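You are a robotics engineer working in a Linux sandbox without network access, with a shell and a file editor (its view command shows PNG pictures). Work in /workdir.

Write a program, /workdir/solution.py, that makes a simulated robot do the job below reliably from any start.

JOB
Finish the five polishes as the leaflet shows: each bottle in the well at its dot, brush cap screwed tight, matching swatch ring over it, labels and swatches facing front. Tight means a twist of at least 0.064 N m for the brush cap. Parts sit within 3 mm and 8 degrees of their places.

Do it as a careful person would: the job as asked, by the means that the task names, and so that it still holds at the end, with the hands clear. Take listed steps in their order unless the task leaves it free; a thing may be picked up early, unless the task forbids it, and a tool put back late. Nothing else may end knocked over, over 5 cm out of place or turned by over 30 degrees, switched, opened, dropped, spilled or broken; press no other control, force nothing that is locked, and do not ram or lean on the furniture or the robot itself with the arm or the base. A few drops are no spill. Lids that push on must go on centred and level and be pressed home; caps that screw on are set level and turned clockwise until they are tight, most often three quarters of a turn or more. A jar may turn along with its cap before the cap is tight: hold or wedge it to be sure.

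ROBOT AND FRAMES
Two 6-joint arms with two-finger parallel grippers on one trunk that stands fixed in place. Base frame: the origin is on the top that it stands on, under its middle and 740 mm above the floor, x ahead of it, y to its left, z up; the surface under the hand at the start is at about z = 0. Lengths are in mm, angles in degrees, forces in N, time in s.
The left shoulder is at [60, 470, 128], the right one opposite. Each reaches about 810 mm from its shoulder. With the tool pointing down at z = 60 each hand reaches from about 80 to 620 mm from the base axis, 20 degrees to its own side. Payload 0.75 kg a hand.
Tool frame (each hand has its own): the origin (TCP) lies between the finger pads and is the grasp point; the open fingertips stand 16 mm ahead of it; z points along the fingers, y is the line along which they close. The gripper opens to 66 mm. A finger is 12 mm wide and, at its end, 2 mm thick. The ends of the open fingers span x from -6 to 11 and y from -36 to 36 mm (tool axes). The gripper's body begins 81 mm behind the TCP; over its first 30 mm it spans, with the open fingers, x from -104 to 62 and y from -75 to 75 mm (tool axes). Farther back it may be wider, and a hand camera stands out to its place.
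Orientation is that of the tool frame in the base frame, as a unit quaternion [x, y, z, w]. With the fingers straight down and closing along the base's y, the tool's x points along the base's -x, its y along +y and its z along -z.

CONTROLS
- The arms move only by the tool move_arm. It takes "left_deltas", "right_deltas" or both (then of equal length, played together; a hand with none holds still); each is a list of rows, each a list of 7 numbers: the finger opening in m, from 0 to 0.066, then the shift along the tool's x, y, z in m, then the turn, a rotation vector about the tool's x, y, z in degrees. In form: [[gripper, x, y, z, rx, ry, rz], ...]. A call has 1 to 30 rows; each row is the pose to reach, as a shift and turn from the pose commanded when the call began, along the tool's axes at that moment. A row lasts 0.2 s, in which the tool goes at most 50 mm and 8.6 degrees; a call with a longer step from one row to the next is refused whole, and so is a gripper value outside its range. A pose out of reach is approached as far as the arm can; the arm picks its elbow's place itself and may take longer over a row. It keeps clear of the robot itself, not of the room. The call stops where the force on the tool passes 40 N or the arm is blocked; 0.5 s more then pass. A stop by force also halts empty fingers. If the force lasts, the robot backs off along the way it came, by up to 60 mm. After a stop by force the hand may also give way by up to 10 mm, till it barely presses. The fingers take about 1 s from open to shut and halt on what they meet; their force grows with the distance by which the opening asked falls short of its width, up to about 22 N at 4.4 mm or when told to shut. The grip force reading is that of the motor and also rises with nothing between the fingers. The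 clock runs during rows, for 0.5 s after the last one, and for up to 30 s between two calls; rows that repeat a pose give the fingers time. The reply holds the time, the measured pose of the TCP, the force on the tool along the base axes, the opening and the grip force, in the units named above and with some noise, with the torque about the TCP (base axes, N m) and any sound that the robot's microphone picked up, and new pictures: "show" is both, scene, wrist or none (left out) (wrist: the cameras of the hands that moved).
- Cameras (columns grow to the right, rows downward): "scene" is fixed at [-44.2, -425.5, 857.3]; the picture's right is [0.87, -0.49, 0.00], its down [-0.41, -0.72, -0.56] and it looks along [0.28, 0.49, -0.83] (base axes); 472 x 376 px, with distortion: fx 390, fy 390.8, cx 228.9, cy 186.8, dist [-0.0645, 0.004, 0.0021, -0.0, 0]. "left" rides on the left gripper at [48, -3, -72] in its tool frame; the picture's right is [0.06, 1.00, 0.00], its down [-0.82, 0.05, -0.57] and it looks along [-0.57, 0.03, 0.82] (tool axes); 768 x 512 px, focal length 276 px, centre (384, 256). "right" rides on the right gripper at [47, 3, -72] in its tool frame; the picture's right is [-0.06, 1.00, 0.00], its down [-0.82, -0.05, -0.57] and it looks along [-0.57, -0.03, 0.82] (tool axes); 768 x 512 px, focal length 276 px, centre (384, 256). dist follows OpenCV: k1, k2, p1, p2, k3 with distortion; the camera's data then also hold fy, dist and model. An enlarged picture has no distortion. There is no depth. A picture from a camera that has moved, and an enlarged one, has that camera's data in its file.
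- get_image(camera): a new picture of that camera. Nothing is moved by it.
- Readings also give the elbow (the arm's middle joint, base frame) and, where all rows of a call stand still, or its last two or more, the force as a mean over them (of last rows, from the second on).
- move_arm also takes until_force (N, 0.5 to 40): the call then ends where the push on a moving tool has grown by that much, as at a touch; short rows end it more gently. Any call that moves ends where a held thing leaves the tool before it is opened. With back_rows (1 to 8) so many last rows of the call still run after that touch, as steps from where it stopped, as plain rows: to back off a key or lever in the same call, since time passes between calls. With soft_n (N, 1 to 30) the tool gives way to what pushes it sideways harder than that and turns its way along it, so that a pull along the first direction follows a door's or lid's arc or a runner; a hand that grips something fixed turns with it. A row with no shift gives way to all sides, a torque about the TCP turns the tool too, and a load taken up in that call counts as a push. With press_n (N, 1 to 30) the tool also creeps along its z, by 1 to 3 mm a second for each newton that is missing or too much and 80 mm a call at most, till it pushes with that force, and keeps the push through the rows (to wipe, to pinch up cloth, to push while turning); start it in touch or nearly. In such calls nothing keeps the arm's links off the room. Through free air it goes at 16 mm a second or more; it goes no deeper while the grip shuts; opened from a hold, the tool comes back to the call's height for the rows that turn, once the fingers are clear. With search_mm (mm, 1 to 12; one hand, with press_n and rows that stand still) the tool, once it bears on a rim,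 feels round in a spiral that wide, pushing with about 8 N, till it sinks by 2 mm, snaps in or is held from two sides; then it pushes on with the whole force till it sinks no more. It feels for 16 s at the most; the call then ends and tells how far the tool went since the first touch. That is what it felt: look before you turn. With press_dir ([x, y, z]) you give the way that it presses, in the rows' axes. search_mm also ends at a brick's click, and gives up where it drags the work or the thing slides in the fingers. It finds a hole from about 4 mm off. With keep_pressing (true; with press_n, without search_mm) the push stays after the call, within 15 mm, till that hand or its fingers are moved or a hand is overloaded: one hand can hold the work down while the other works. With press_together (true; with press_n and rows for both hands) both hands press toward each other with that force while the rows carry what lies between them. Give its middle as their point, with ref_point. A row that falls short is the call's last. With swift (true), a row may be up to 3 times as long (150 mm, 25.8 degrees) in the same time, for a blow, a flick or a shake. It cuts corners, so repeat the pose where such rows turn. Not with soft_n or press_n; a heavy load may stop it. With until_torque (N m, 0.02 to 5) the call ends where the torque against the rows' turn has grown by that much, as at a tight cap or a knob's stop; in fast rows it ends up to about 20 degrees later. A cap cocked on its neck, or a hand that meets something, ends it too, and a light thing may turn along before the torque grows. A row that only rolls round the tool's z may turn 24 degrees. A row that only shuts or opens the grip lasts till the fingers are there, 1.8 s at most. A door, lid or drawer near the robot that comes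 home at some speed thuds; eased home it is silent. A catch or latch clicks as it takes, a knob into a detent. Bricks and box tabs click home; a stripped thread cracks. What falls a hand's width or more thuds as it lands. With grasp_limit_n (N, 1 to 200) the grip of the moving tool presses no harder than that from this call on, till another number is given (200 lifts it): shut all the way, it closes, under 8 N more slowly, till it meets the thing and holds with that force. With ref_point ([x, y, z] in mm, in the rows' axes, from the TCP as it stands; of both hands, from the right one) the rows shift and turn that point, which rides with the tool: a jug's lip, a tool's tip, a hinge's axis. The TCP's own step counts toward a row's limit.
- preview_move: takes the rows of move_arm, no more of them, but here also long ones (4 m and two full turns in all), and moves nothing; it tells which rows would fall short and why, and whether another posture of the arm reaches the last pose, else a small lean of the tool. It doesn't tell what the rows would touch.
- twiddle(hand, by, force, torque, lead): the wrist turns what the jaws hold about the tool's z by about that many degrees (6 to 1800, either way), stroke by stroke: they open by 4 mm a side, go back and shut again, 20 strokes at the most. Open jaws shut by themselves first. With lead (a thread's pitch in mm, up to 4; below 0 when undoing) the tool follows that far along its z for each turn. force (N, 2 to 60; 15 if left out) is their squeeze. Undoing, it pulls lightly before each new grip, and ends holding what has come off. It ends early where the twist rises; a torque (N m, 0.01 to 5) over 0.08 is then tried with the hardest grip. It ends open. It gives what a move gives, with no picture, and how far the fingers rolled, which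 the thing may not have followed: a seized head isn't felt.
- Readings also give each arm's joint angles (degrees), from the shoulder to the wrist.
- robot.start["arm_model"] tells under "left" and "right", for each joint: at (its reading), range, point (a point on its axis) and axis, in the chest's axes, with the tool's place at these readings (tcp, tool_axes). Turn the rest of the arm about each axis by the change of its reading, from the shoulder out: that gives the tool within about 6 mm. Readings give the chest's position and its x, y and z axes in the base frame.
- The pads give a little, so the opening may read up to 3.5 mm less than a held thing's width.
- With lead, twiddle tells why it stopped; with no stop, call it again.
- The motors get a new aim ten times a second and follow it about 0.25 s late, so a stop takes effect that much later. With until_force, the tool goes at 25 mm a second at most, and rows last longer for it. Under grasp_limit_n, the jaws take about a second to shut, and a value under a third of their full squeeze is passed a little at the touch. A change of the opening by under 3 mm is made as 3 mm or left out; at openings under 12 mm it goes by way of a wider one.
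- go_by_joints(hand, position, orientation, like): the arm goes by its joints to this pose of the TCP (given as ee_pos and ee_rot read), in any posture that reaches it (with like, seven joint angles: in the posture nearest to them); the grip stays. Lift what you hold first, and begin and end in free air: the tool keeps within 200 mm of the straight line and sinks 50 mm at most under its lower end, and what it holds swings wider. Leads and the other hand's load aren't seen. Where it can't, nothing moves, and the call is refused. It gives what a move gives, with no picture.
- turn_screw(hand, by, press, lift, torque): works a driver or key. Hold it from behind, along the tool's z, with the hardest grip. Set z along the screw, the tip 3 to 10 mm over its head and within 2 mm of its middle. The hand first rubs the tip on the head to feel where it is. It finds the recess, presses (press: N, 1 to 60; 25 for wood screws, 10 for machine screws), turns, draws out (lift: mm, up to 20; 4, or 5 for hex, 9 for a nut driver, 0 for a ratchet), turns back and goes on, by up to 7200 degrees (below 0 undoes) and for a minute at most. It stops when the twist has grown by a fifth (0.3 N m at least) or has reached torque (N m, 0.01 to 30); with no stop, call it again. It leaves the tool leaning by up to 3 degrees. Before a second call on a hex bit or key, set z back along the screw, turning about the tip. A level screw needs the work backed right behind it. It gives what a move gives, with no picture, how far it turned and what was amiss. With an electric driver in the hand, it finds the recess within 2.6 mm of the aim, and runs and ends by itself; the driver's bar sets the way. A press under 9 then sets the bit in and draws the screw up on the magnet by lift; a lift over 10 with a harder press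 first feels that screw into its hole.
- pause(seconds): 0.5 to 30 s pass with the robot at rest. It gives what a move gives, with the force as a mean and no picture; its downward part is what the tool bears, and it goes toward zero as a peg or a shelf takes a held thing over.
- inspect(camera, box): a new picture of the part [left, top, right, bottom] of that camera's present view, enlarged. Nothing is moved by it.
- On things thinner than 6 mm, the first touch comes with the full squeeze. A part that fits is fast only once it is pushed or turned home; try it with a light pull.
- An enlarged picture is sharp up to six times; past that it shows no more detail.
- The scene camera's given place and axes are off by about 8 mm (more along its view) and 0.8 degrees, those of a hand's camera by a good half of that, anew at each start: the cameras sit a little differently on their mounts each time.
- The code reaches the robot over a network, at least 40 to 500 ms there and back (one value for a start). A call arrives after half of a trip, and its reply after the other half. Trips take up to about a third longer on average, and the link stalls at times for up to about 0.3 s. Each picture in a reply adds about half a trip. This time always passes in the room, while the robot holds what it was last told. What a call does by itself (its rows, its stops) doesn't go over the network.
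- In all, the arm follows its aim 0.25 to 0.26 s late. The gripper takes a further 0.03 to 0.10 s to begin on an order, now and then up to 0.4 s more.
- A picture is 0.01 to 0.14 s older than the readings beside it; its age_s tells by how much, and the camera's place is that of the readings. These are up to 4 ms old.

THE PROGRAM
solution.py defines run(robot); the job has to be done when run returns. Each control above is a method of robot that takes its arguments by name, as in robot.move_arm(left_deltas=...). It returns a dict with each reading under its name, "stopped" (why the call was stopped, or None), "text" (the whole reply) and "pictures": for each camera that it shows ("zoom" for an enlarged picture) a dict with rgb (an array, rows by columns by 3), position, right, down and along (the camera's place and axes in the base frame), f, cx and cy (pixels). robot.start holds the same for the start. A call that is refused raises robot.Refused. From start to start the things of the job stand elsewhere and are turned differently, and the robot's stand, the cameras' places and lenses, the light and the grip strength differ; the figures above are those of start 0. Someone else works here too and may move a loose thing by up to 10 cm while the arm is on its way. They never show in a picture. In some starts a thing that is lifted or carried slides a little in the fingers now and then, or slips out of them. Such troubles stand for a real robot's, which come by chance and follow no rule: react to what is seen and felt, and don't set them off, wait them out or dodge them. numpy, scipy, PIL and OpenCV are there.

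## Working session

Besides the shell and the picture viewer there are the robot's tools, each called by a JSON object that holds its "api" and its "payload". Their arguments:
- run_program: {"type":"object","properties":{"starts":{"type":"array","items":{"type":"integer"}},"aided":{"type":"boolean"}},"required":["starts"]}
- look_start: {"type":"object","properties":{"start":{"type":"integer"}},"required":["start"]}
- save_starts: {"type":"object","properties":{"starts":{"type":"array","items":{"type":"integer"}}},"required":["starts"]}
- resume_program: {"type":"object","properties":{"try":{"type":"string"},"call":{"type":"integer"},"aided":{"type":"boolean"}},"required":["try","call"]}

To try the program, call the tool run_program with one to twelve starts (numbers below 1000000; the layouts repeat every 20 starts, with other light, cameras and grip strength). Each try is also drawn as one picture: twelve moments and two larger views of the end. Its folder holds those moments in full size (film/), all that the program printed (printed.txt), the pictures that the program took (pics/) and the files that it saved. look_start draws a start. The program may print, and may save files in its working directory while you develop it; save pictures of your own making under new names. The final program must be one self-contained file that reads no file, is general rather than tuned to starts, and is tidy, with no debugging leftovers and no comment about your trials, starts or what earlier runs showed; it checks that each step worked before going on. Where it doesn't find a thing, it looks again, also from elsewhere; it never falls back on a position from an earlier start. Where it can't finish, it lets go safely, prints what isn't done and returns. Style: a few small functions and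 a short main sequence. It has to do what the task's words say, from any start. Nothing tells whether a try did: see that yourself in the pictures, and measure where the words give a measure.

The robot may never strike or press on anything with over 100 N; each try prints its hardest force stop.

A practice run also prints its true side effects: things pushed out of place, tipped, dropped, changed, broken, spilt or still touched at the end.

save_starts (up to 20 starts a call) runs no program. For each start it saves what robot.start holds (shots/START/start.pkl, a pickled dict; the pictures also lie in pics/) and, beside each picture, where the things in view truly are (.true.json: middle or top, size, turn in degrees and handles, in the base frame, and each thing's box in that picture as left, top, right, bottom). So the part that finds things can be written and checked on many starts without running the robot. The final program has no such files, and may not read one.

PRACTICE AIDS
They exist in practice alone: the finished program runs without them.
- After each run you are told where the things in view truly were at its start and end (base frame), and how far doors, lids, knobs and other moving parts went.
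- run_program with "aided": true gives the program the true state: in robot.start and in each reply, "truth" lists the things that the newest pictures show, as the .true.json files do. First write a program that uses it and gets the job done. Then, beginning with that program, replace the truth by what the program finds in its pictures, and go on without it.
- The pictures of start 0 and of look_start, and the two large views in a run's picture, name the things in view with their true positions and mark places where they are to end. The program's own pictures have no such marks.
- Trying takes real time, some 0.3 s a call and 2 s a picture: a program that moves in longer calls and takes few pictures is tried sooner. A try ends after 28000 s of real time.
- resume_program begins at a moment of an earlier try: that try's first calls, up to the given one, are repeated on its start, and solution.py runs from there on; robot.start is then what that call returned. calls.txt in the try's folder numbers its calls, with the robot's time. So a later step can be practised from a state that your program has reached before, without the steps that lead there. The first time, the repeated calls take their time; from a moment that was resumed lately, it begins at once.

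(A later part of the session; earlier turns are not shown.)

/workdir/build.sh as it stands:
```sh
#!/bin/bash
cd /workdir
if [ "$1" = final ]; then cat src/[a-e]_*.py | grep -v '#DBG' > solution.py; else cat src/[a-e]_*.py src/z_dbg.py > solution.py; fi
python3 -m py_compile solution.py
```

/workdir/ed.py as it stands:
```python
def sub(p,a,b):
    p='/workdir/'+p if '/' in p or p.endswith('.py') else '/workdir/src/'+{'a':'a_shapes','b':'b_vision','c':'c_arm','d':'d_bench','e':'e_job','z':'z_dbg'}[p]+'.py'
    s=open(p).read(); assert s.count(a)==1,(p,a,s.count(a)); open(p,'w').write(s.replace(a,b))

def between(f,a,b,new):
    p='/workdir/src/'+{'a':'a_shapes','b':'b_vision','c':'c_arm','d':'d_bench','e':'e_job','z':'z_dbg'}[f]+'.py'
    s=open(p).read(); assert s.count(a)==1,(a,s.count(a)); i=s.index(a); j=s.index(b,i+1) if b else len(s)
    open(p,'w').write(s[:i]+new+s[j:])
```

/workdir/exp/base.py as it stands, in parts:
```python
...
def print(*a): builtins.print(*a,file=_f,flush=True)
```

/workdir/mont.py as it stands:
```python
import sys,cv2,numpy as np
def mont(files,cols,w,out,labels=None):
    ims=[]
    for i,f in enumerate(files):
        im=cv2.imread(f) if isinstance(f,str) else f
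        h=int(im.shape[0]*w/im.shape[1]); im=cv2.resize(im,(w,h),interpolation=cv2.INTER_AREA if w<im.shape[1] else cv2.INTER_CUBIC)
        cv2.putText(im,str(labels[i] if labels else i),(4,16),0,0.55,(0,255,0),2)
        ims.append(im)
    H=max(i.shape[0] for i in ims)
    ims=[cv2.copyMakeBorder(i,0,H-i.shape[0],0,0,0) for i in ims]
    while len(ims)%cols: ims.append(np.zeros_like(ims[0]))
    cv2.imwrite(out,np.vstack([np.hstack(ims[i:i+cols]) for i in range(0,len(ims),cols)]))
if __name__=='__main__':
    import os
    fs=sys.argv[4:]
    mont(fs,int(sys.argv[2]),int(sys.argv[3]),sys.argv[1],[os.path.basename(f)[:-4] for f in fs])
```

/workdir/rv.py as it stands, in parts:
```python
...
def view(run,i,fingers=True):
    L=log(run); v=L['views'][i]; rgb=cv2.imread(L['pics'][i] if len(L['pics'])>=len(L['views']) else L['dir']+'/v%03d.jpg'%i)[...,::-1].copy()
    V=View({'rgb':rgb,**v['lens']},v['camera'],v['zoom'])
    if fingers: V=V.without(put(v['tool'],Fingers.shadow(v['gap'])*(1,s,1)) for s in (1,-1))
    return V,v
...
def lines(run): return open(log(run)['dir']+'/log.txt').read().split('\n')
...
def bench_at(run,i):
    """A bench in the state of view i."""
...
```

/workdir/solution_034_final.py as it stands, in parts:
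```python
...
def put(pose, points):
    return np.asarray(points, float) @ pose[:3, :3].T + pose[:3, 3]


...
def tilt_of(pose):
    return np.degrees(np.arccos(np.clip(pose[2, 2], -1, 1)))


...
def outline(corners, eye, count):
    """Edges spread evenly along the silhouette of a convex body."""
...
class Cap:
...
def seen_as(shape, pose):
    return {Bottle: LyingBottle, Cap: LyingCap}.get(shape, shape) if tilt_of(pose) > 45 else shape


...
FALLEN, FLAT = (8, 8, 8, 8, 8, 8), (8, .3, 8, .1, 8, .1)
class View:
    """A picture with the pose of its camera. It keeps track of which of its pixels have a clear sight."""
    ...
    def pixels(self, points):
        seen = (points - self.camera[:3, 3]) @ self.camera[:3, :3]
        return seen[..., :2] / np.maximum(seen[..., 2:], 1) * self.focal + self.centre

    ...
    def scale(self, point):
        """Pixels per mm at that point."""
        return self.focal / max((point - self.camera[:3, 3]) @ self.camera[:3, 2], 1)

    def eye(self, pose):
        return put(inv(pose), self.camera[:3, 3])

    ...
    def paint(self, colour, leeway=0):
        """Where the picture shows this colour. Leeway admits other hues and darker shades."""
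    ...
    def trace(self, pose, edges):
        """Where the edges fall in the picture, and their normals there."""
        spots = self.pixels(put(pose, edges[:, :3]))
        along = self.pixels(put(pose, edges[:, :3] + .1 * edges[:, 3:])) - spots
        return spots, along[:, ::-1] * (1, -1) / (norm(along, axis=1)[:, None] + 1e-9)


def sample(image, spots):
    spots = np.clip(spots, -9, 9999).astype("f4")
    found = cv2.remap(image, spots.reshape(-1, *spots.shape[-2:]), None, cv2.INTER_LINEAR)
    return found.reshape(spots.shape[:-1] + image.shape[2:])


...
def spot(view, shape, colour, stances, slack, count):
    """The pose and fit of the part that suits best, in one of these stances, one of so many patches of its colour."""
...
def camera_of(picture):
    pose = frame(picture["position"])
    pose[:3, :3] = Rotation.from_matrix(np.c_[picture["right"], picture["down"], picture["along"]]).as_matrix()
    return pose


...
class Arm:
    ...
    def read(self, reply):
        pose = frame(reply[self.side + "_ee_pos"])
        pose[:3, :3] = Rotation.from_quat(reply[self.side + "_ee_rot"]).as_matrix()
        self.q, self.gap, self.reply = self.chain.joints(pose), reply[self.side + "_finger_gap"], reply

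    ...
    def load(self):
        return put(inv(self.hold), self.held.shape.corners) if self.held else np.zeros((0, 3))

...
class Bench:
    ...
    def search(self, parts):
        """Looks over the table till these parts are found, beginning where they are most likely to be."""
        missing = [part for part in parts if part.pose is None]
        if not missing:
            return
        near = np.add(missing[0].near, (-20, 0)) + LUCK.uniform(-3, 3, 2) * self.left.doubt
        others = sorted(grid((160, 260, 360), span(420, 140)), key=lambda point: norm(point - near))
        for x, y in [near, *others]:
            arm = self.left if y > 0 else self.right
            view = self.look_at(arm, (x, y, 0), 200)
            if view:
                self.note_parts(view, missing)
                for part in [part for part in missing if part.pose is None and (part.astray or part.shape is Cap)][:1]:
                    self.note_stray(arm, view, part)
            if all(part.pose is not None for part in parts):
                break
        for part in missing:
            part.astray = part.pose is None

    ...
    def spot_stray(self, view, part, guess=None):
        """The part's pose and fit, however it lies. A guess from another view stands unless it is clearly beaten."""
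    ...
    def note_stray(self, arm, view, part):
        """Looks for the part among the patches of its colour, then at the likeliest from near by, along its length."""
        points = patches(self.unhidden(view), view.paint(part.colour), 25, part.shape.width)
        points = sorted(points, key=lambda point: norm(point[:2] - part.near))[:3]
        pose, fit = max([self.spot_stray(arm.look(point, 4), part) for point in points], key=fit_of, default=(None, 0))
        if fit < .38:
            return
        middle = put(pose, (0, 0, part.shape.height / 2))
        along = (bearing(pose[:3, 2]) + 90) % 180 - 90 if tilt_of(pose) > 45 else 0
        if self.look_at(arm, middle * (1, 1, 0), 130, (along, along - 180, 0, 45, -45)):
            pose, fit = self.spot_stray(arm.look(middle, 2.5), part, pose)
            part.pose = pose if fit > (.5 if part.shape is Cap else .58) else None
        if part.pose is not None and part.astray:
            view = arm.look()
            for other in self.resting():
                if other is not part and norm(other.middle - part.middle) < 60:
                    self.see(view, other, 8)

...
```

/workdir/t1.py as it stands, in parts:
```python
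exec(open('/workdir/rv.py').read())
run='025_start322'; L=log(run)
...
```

View /tmp/a.png

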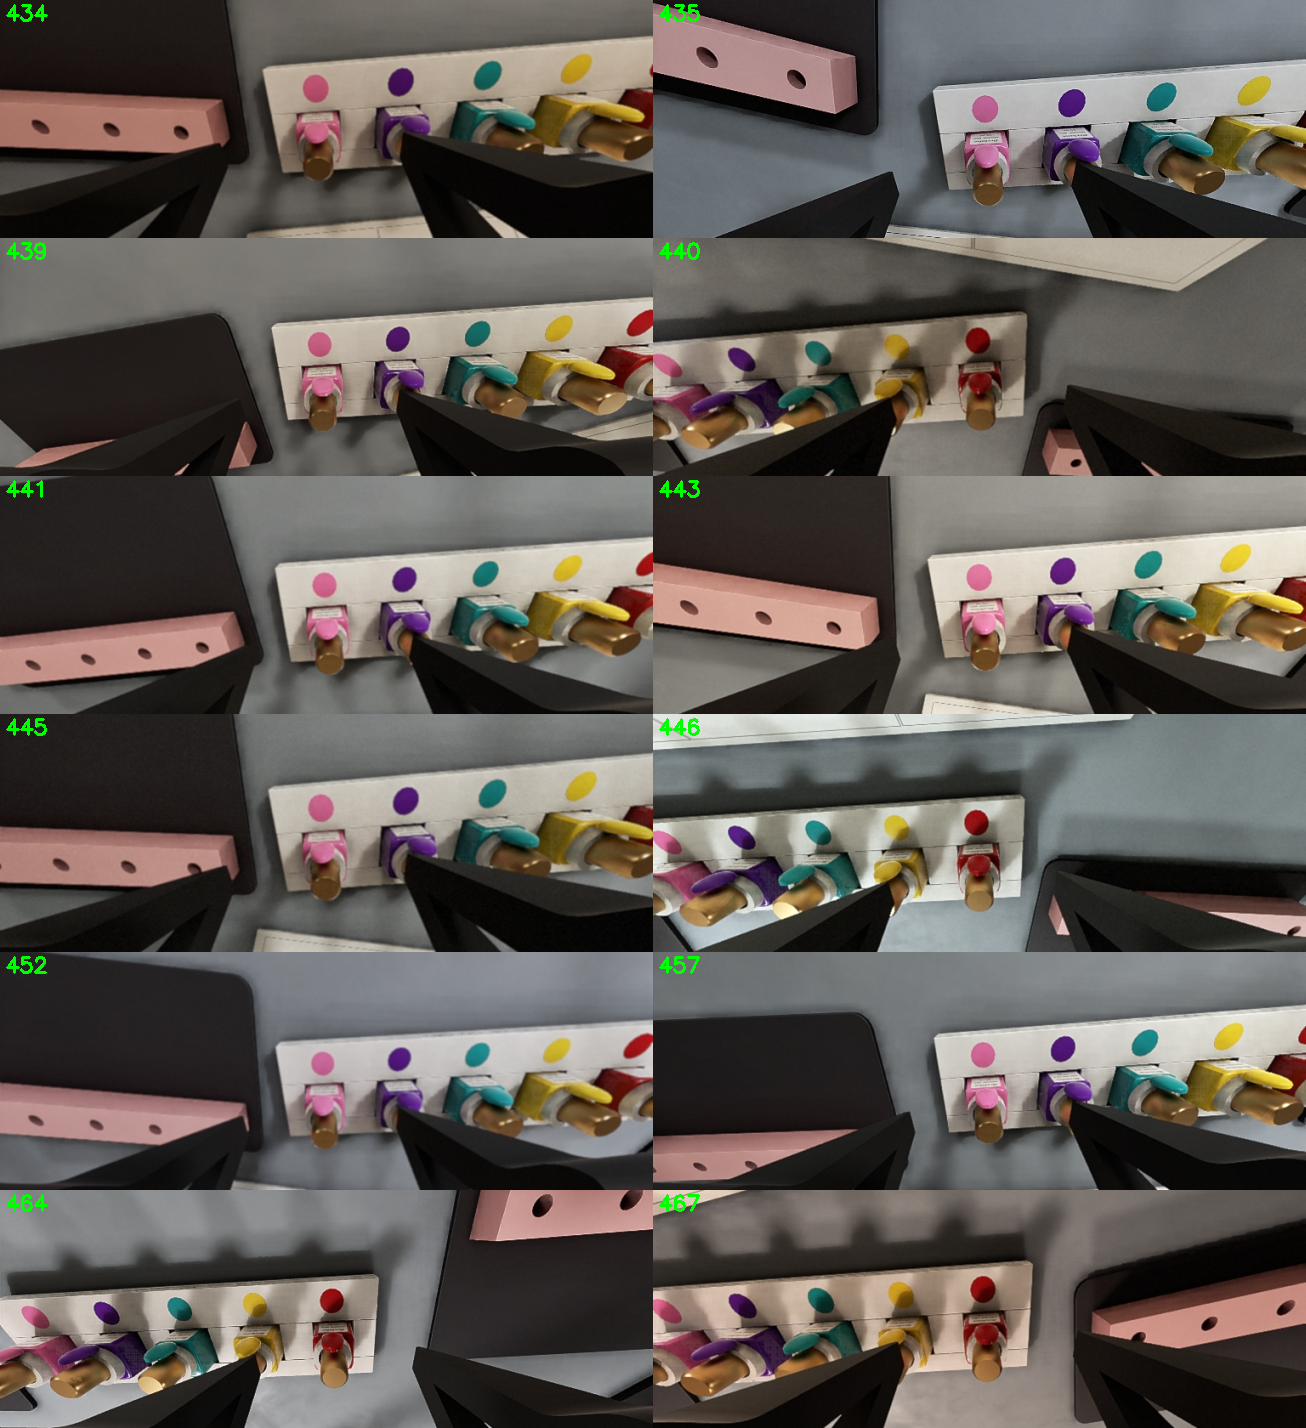

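```bash
cd /workdir && cat > /tmp/ep.py <<'E'
import glob,json,os,sys,cv2,re,numpy as np
def seq(d):
    js=sorted((p for p in glob.glob(d+'/pics/*.json') if not os.path.basename(p).startswith('000')),key=lambda p:int(os.path.basename(p).split('_')[0]))
    f0=None; s=''
    for p in js:
        f=json.load(open(p))['f']
        if 'zoom' not in p: f0=f; s+='.'; continue
        z=f/f0; s+= 'S' if z>3.6 else 'p' if z>2.8 else 'f' if z>2.3 else 'o' if z>1.7 else 'h'
    return s,[p[:-5]+'.png' for p in js]
rows=[]
for a in sys.argv[2:]:
    st,pat,offs=a.split(':'); s,ps=seq('/workdir/runs/%s_start%s'%(sys.argv[1],st)); i=int(pat) if pat.isdigit() else s.index(pat); row=[]
    for o in map(int,offs.split(',')):
        im=cv2.resize(cv2.imread(ps[i+o]),(255,170),interpolation=cv2.INTER_AREA); cv2.putText(im,'%s %d'%(st,i+o),(3,14),0,.45,(0,255,0),1); row.append(im)
    rows.append(np.hstack(row))
cv2.imwrite('/tmp/a.png',np.vstack(rows))
E
python3 /tmp/ep.py 034 '434:o.f.f.fop:-1,0,2,7,8,9' '439:oo.f.SSS:0,1,4,20,24,25' '440:o.f.f.fop:-1,0,2,7,8,9' '443:o.f.f.S:0,2,5,6,8,10' '445:o.f.f.SS:0,2,5,6,9,11' '452:oho.S.f:0,1,2,4,6,8' '464:oo.SSS.f...:0,1,2,3,7,13' '467:oo.f.SS:0,1,3,4,8,10'
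```

```text
(no output)
```

View /tmp/a.png

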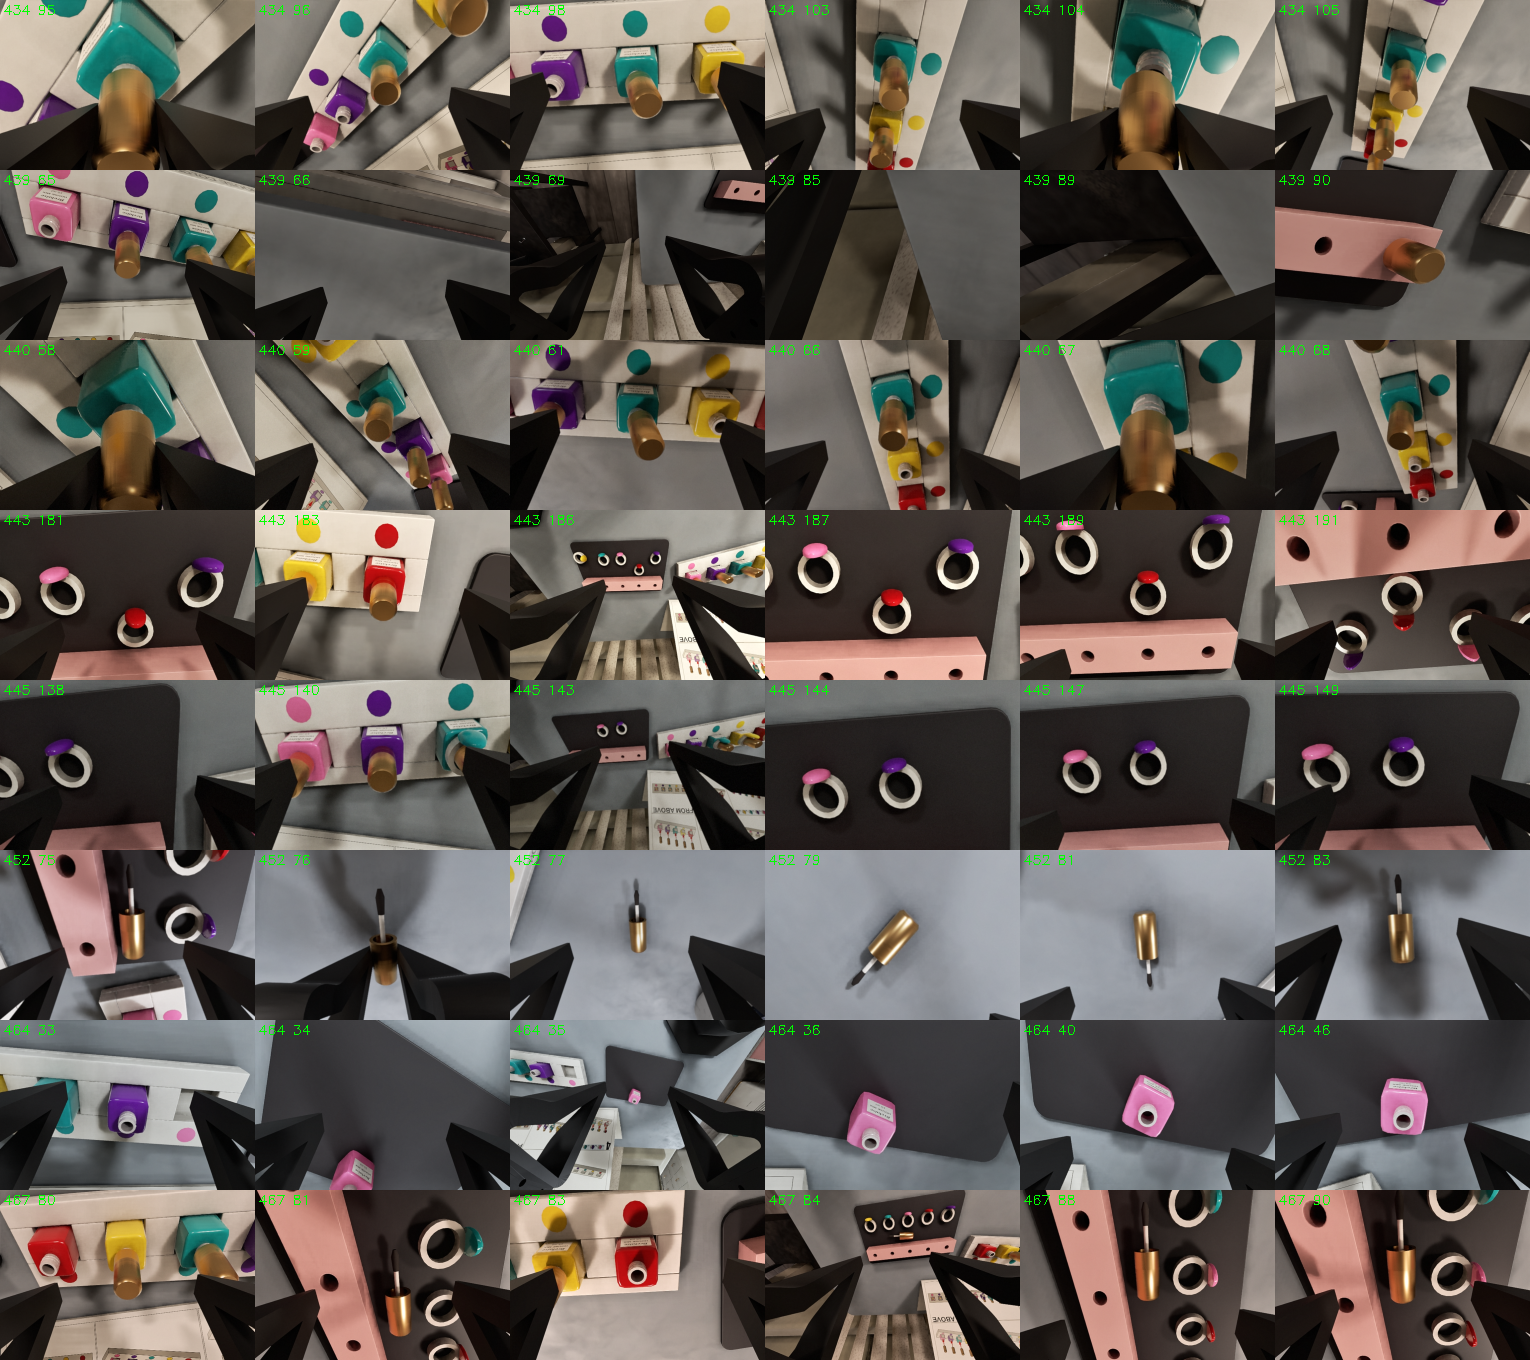

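```bash
cd /workdir && python3 - <<'E'
import glob,os
from mont import mont
d='/workdir/runs/034_start439'
ps=sorted((p for p in glob.glob(d+'/pics/*.png') if not os.path.basename(p).startswith('000')),key=lambda p:int(os.path.basename(p).split('_')[0]))
os.system('python3 mont.py /tmp/a.png 3 512 '+' '.join(ps[34:44]+ps[66:67]+ps[69:70]))
E
```

```text
(no output)
```

View /tmp/a.png

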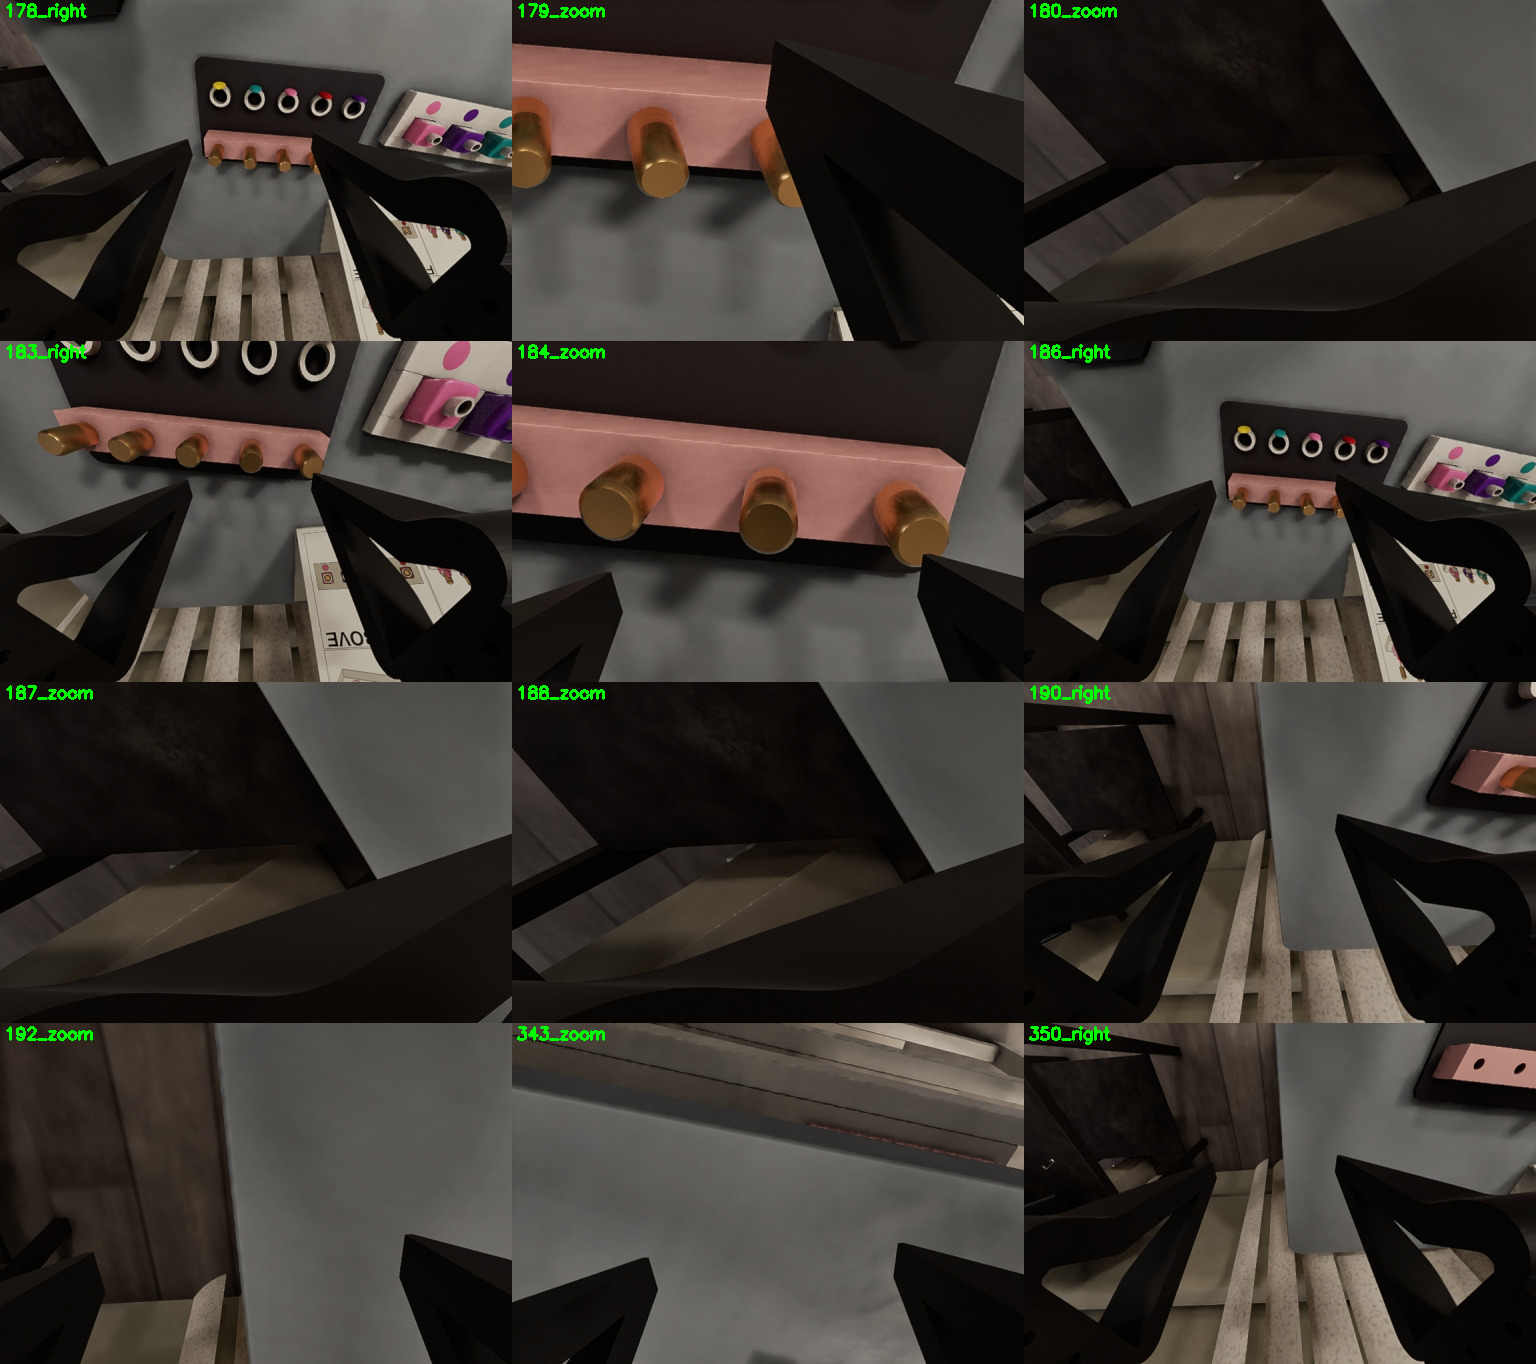

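```bash
cd /workdir && cat > /tmp/s11.py <<'E'
exec(open('/workdir/rv.py').read())
import json
def feats(V,pose):
    shape=seen_as(Cap,pose); paint=V.paint('gold')
    hsv=sample(V.hsv,V.pixels(put(pose,shape.painted)))
    e=outline(Cap.body,V.eye(pose),40); sp,n=V.trace(pose,e); c=V.pixels(put(pose,(0,0,17))); n*=np.sign(((sp-c)*n).sum(1))[:,None]
    k=V.scale(pose[:3,3]); out=sample(V.image,sp+1.5*k*n); ins=sample(V.image,sp-1.5*k*n)
    return 'sat %.2f val %.2f halo %.2f contrast %.0f'%(np.median(hsv[:,1]),np.median(hsv[:,2]),sample(paint,sp+4*k*n).mean(),np.median(norm(out-ins,axis=1)))
for d in sorted(glob.glob('/workdir/runs/03[3]_start*')+glob.glob('/workdir/runs/02[89]_start*')):
    run=d.split('/')[-1]; n=0
    for l in lines(run):
        m=re.search(r' v(\d+) stray gold cap (\S+) (\S+) (.*)',l)
        if m and float(m[2])<3 and n<3:
            n+=1; i=int(m[1]); V,v=view(run,i); b,arm=bench_at(run,i); p=[c for c in b.caps if c.pose is None][0]
            pose,fit=b.spot_stray(V,p)
            if pose is not None: print(run,i,m[3],'now %.2f'%fit,pose[:3,3].round(),round(tilt_of(pose)),feats(V,pose),flush=True)
d='/workdir/runs/034_start439/pics/'
for n in ('187','188','192'):
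    j=json.load(open(d+n+'_zoom.json')); j['rgb']=cv2.imread(d+n+'_zoom.png')[...,::-1].copy(); V=View(j,camera_of(j),j['f']/276)
    pose,fit=spot(V,Cap,'gold',Cap.fallen,FALLEN,2)
    if pose is not None: print(n,'%.2f'%fit,pose[:3,3].round(),round(tilt_of(pose)),feats(V,pose))
E
timeout 570 python3 /tmp/s11.py
```

```text
028_start368 61 0.89 now 0.89 [ 369. -161.   15.] 90 sat 0.73 val 0.26 halo 0.00 contrast 64
028_start370 59 0.97 now 0.97 [ 320. -157.   38.] 0 sat 0.74 val 0.18 halo 0.00 contrast 74
028_start370 63 0.97 now 0.97 [ 323. -203.   38.] 0 sat 0.77 val 0.16 halo 0.00 contrast 60
028_start372 35 0.89 now 0.89 [ 365. -244.   15.] 90 sat 0.54 val 0.45 halo 0.00 contrast 82
028_start372 97 0.72 now 0.60 [200. -13.   6.] 96 sat 0.45 val 0.43 halo 0.00 contrast 68
028_start374 63 0.95 now 0.95 [ 389. -319.   15.] 90 sat 0.73 val 0.29 halo 0.00 contrast 79
028_start375 38 0.97 now 0.97 [ 324. -202.   38.] 0 sat 0.73 val 0.24 halo 0.00 contrast 73
028_start375 44 0.98 now 0.98 [ 325. -156.   38.] 0 sat 0.75 val 0.22 halo 0.00 contrast 48
028_start377 40 0.77 now 0.77 [ 420. -405.   15.] 90 sat 0.68 val 0.28 halo 0.00 contrast 94
028_start381 37 0.87 now 0.87 [ 279. -313.   15.] 90 sat 0.69 val 0.50 halo 0.00 contrast 64
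028_start381 43 0.98 now 0.98 [ 307. -164.   38.] 0 sat 0.78 val 0.23 halo 0.00 contrast 51
028_start387 38 0.80 now 0.80 [ 354. -364.   15.] 90 sat 0.69 val 0.51 halo 0.00 contrast 109
029_start394 61 0.95 now 0.95 [ 392. -316.   15.] 90 sat 0.69 val 0.32 halo 0.00 contrast 88
029_start400 36 0.99 now 0.99 [ 315. -153.   38.] 1 sat 0.72 val 0.25 halo 0.00 contrast 97
029_start401 38 0.88 now 0.88 [ 280. -311.   15.] 90 sat 0.69 val 0.46 halo 0.00 contrast 70
029_start402 58 0.76 now 0.76 [ 416. -391.   15.] 90 sat 0.71 val 0.26 halo 0.00 contrast 68
029_start403 93 0.66 now 0.66 [ 349. -277.   15.] 90 sat 0.81 val 0.26 halo 0.00 contrast 71
029_start404 42 0.61 now 0.61 [ 254. -358.   15.] 90 sat 0.69 val 0.32 halo 0.00 contrast 67
029_start407 47 0.82 now 0.82 [ 354. -365.   15.] 90 sat 0.71 val 0.49 halo 0.00 contrast 85
029_start427 37 0.92 now 0.92 [ 388. -401.   37.] 1 sat 0.74 val 0.28 halo 0.00 contrast 38
029_start427 43 0.79 now 0.79 [ 354. -364.   15.] 90 sat 0.69 val 0.43 halo 0.00 contrast 78
033_start428 40 0.93 now 0.93 [ 368. -162.   15.] 90 sat 0.67 val 0.26 halo 0.00 contrast 61
033_start430 42 0.90 now 0.90 [ 320. -158.   37.] 1 sat 0.71 val 0.22 halo 0.00 contrast 68
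033_start432 47 0.86 now 0.83 [ 364. -246.   15.] 90 sat 0.67 val 0.35 halo 0.00 contrast 60
033_start437 48 0.78 now 0.78 [ 422. -405.   15.] 90 sat 0.72 val 0.28 halo 0.00 contrast 74
033_start438 42 0.84 now 0.84 [ 311. -165.   35.] 1 sat 0.79 val 0.19 halo 0.00 contrast 93
033_start442 51 0.73 now 0.73 [ 412. -394.   15.] 90 sat 0.73 val 0.29 halo 0.00 contrast 72
033_start444 48 0.73 now 0.73 [ 254. -358.   15.] 90 sat 0.78 val 0.34 halo 0.03 contrast 73
033_start447 37 0.79 now 0.83 [ 354. -365.   15.] 90 sat 0.71 val 0.46 halo 0.00 contrast 96
187 0.15 [ 325. -574.   47.] 90 sat 0.42 val 0.14 halo 0.01 contrast 11
188 0.12 [ 341. -582.   20.] 55 sat 0.39 val 0.18 halo 0.10 contrast 13
192 0.53 [ 410. -562.   15.] 90 sat 0.45 val 0.25 halo 0.03 contrast 22
```

```bash
cd /workdir && python3 - <<'E'
from ed import sub, between
sub('d', """            part.pose = pose if fit > (.5 if part.shape is Cap else .58) else None
""", """            views_agree = norm(put(pose, (0, 0, part.shape.height / 2)) - middle) < 15
            part.pose = pose if fit > (.5 if views_agree and part.shape is Cap else .58) else None
""")
sub('d', "for x, y in [near, *others]:", "for x, y in [near, *others[1:]]:")
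E
./build.sh && timeout 500 python3 fake.py 0 2>&1 | tail -4
```

```text
things 15
0 sim 1759 wall 90 calls 1046
```

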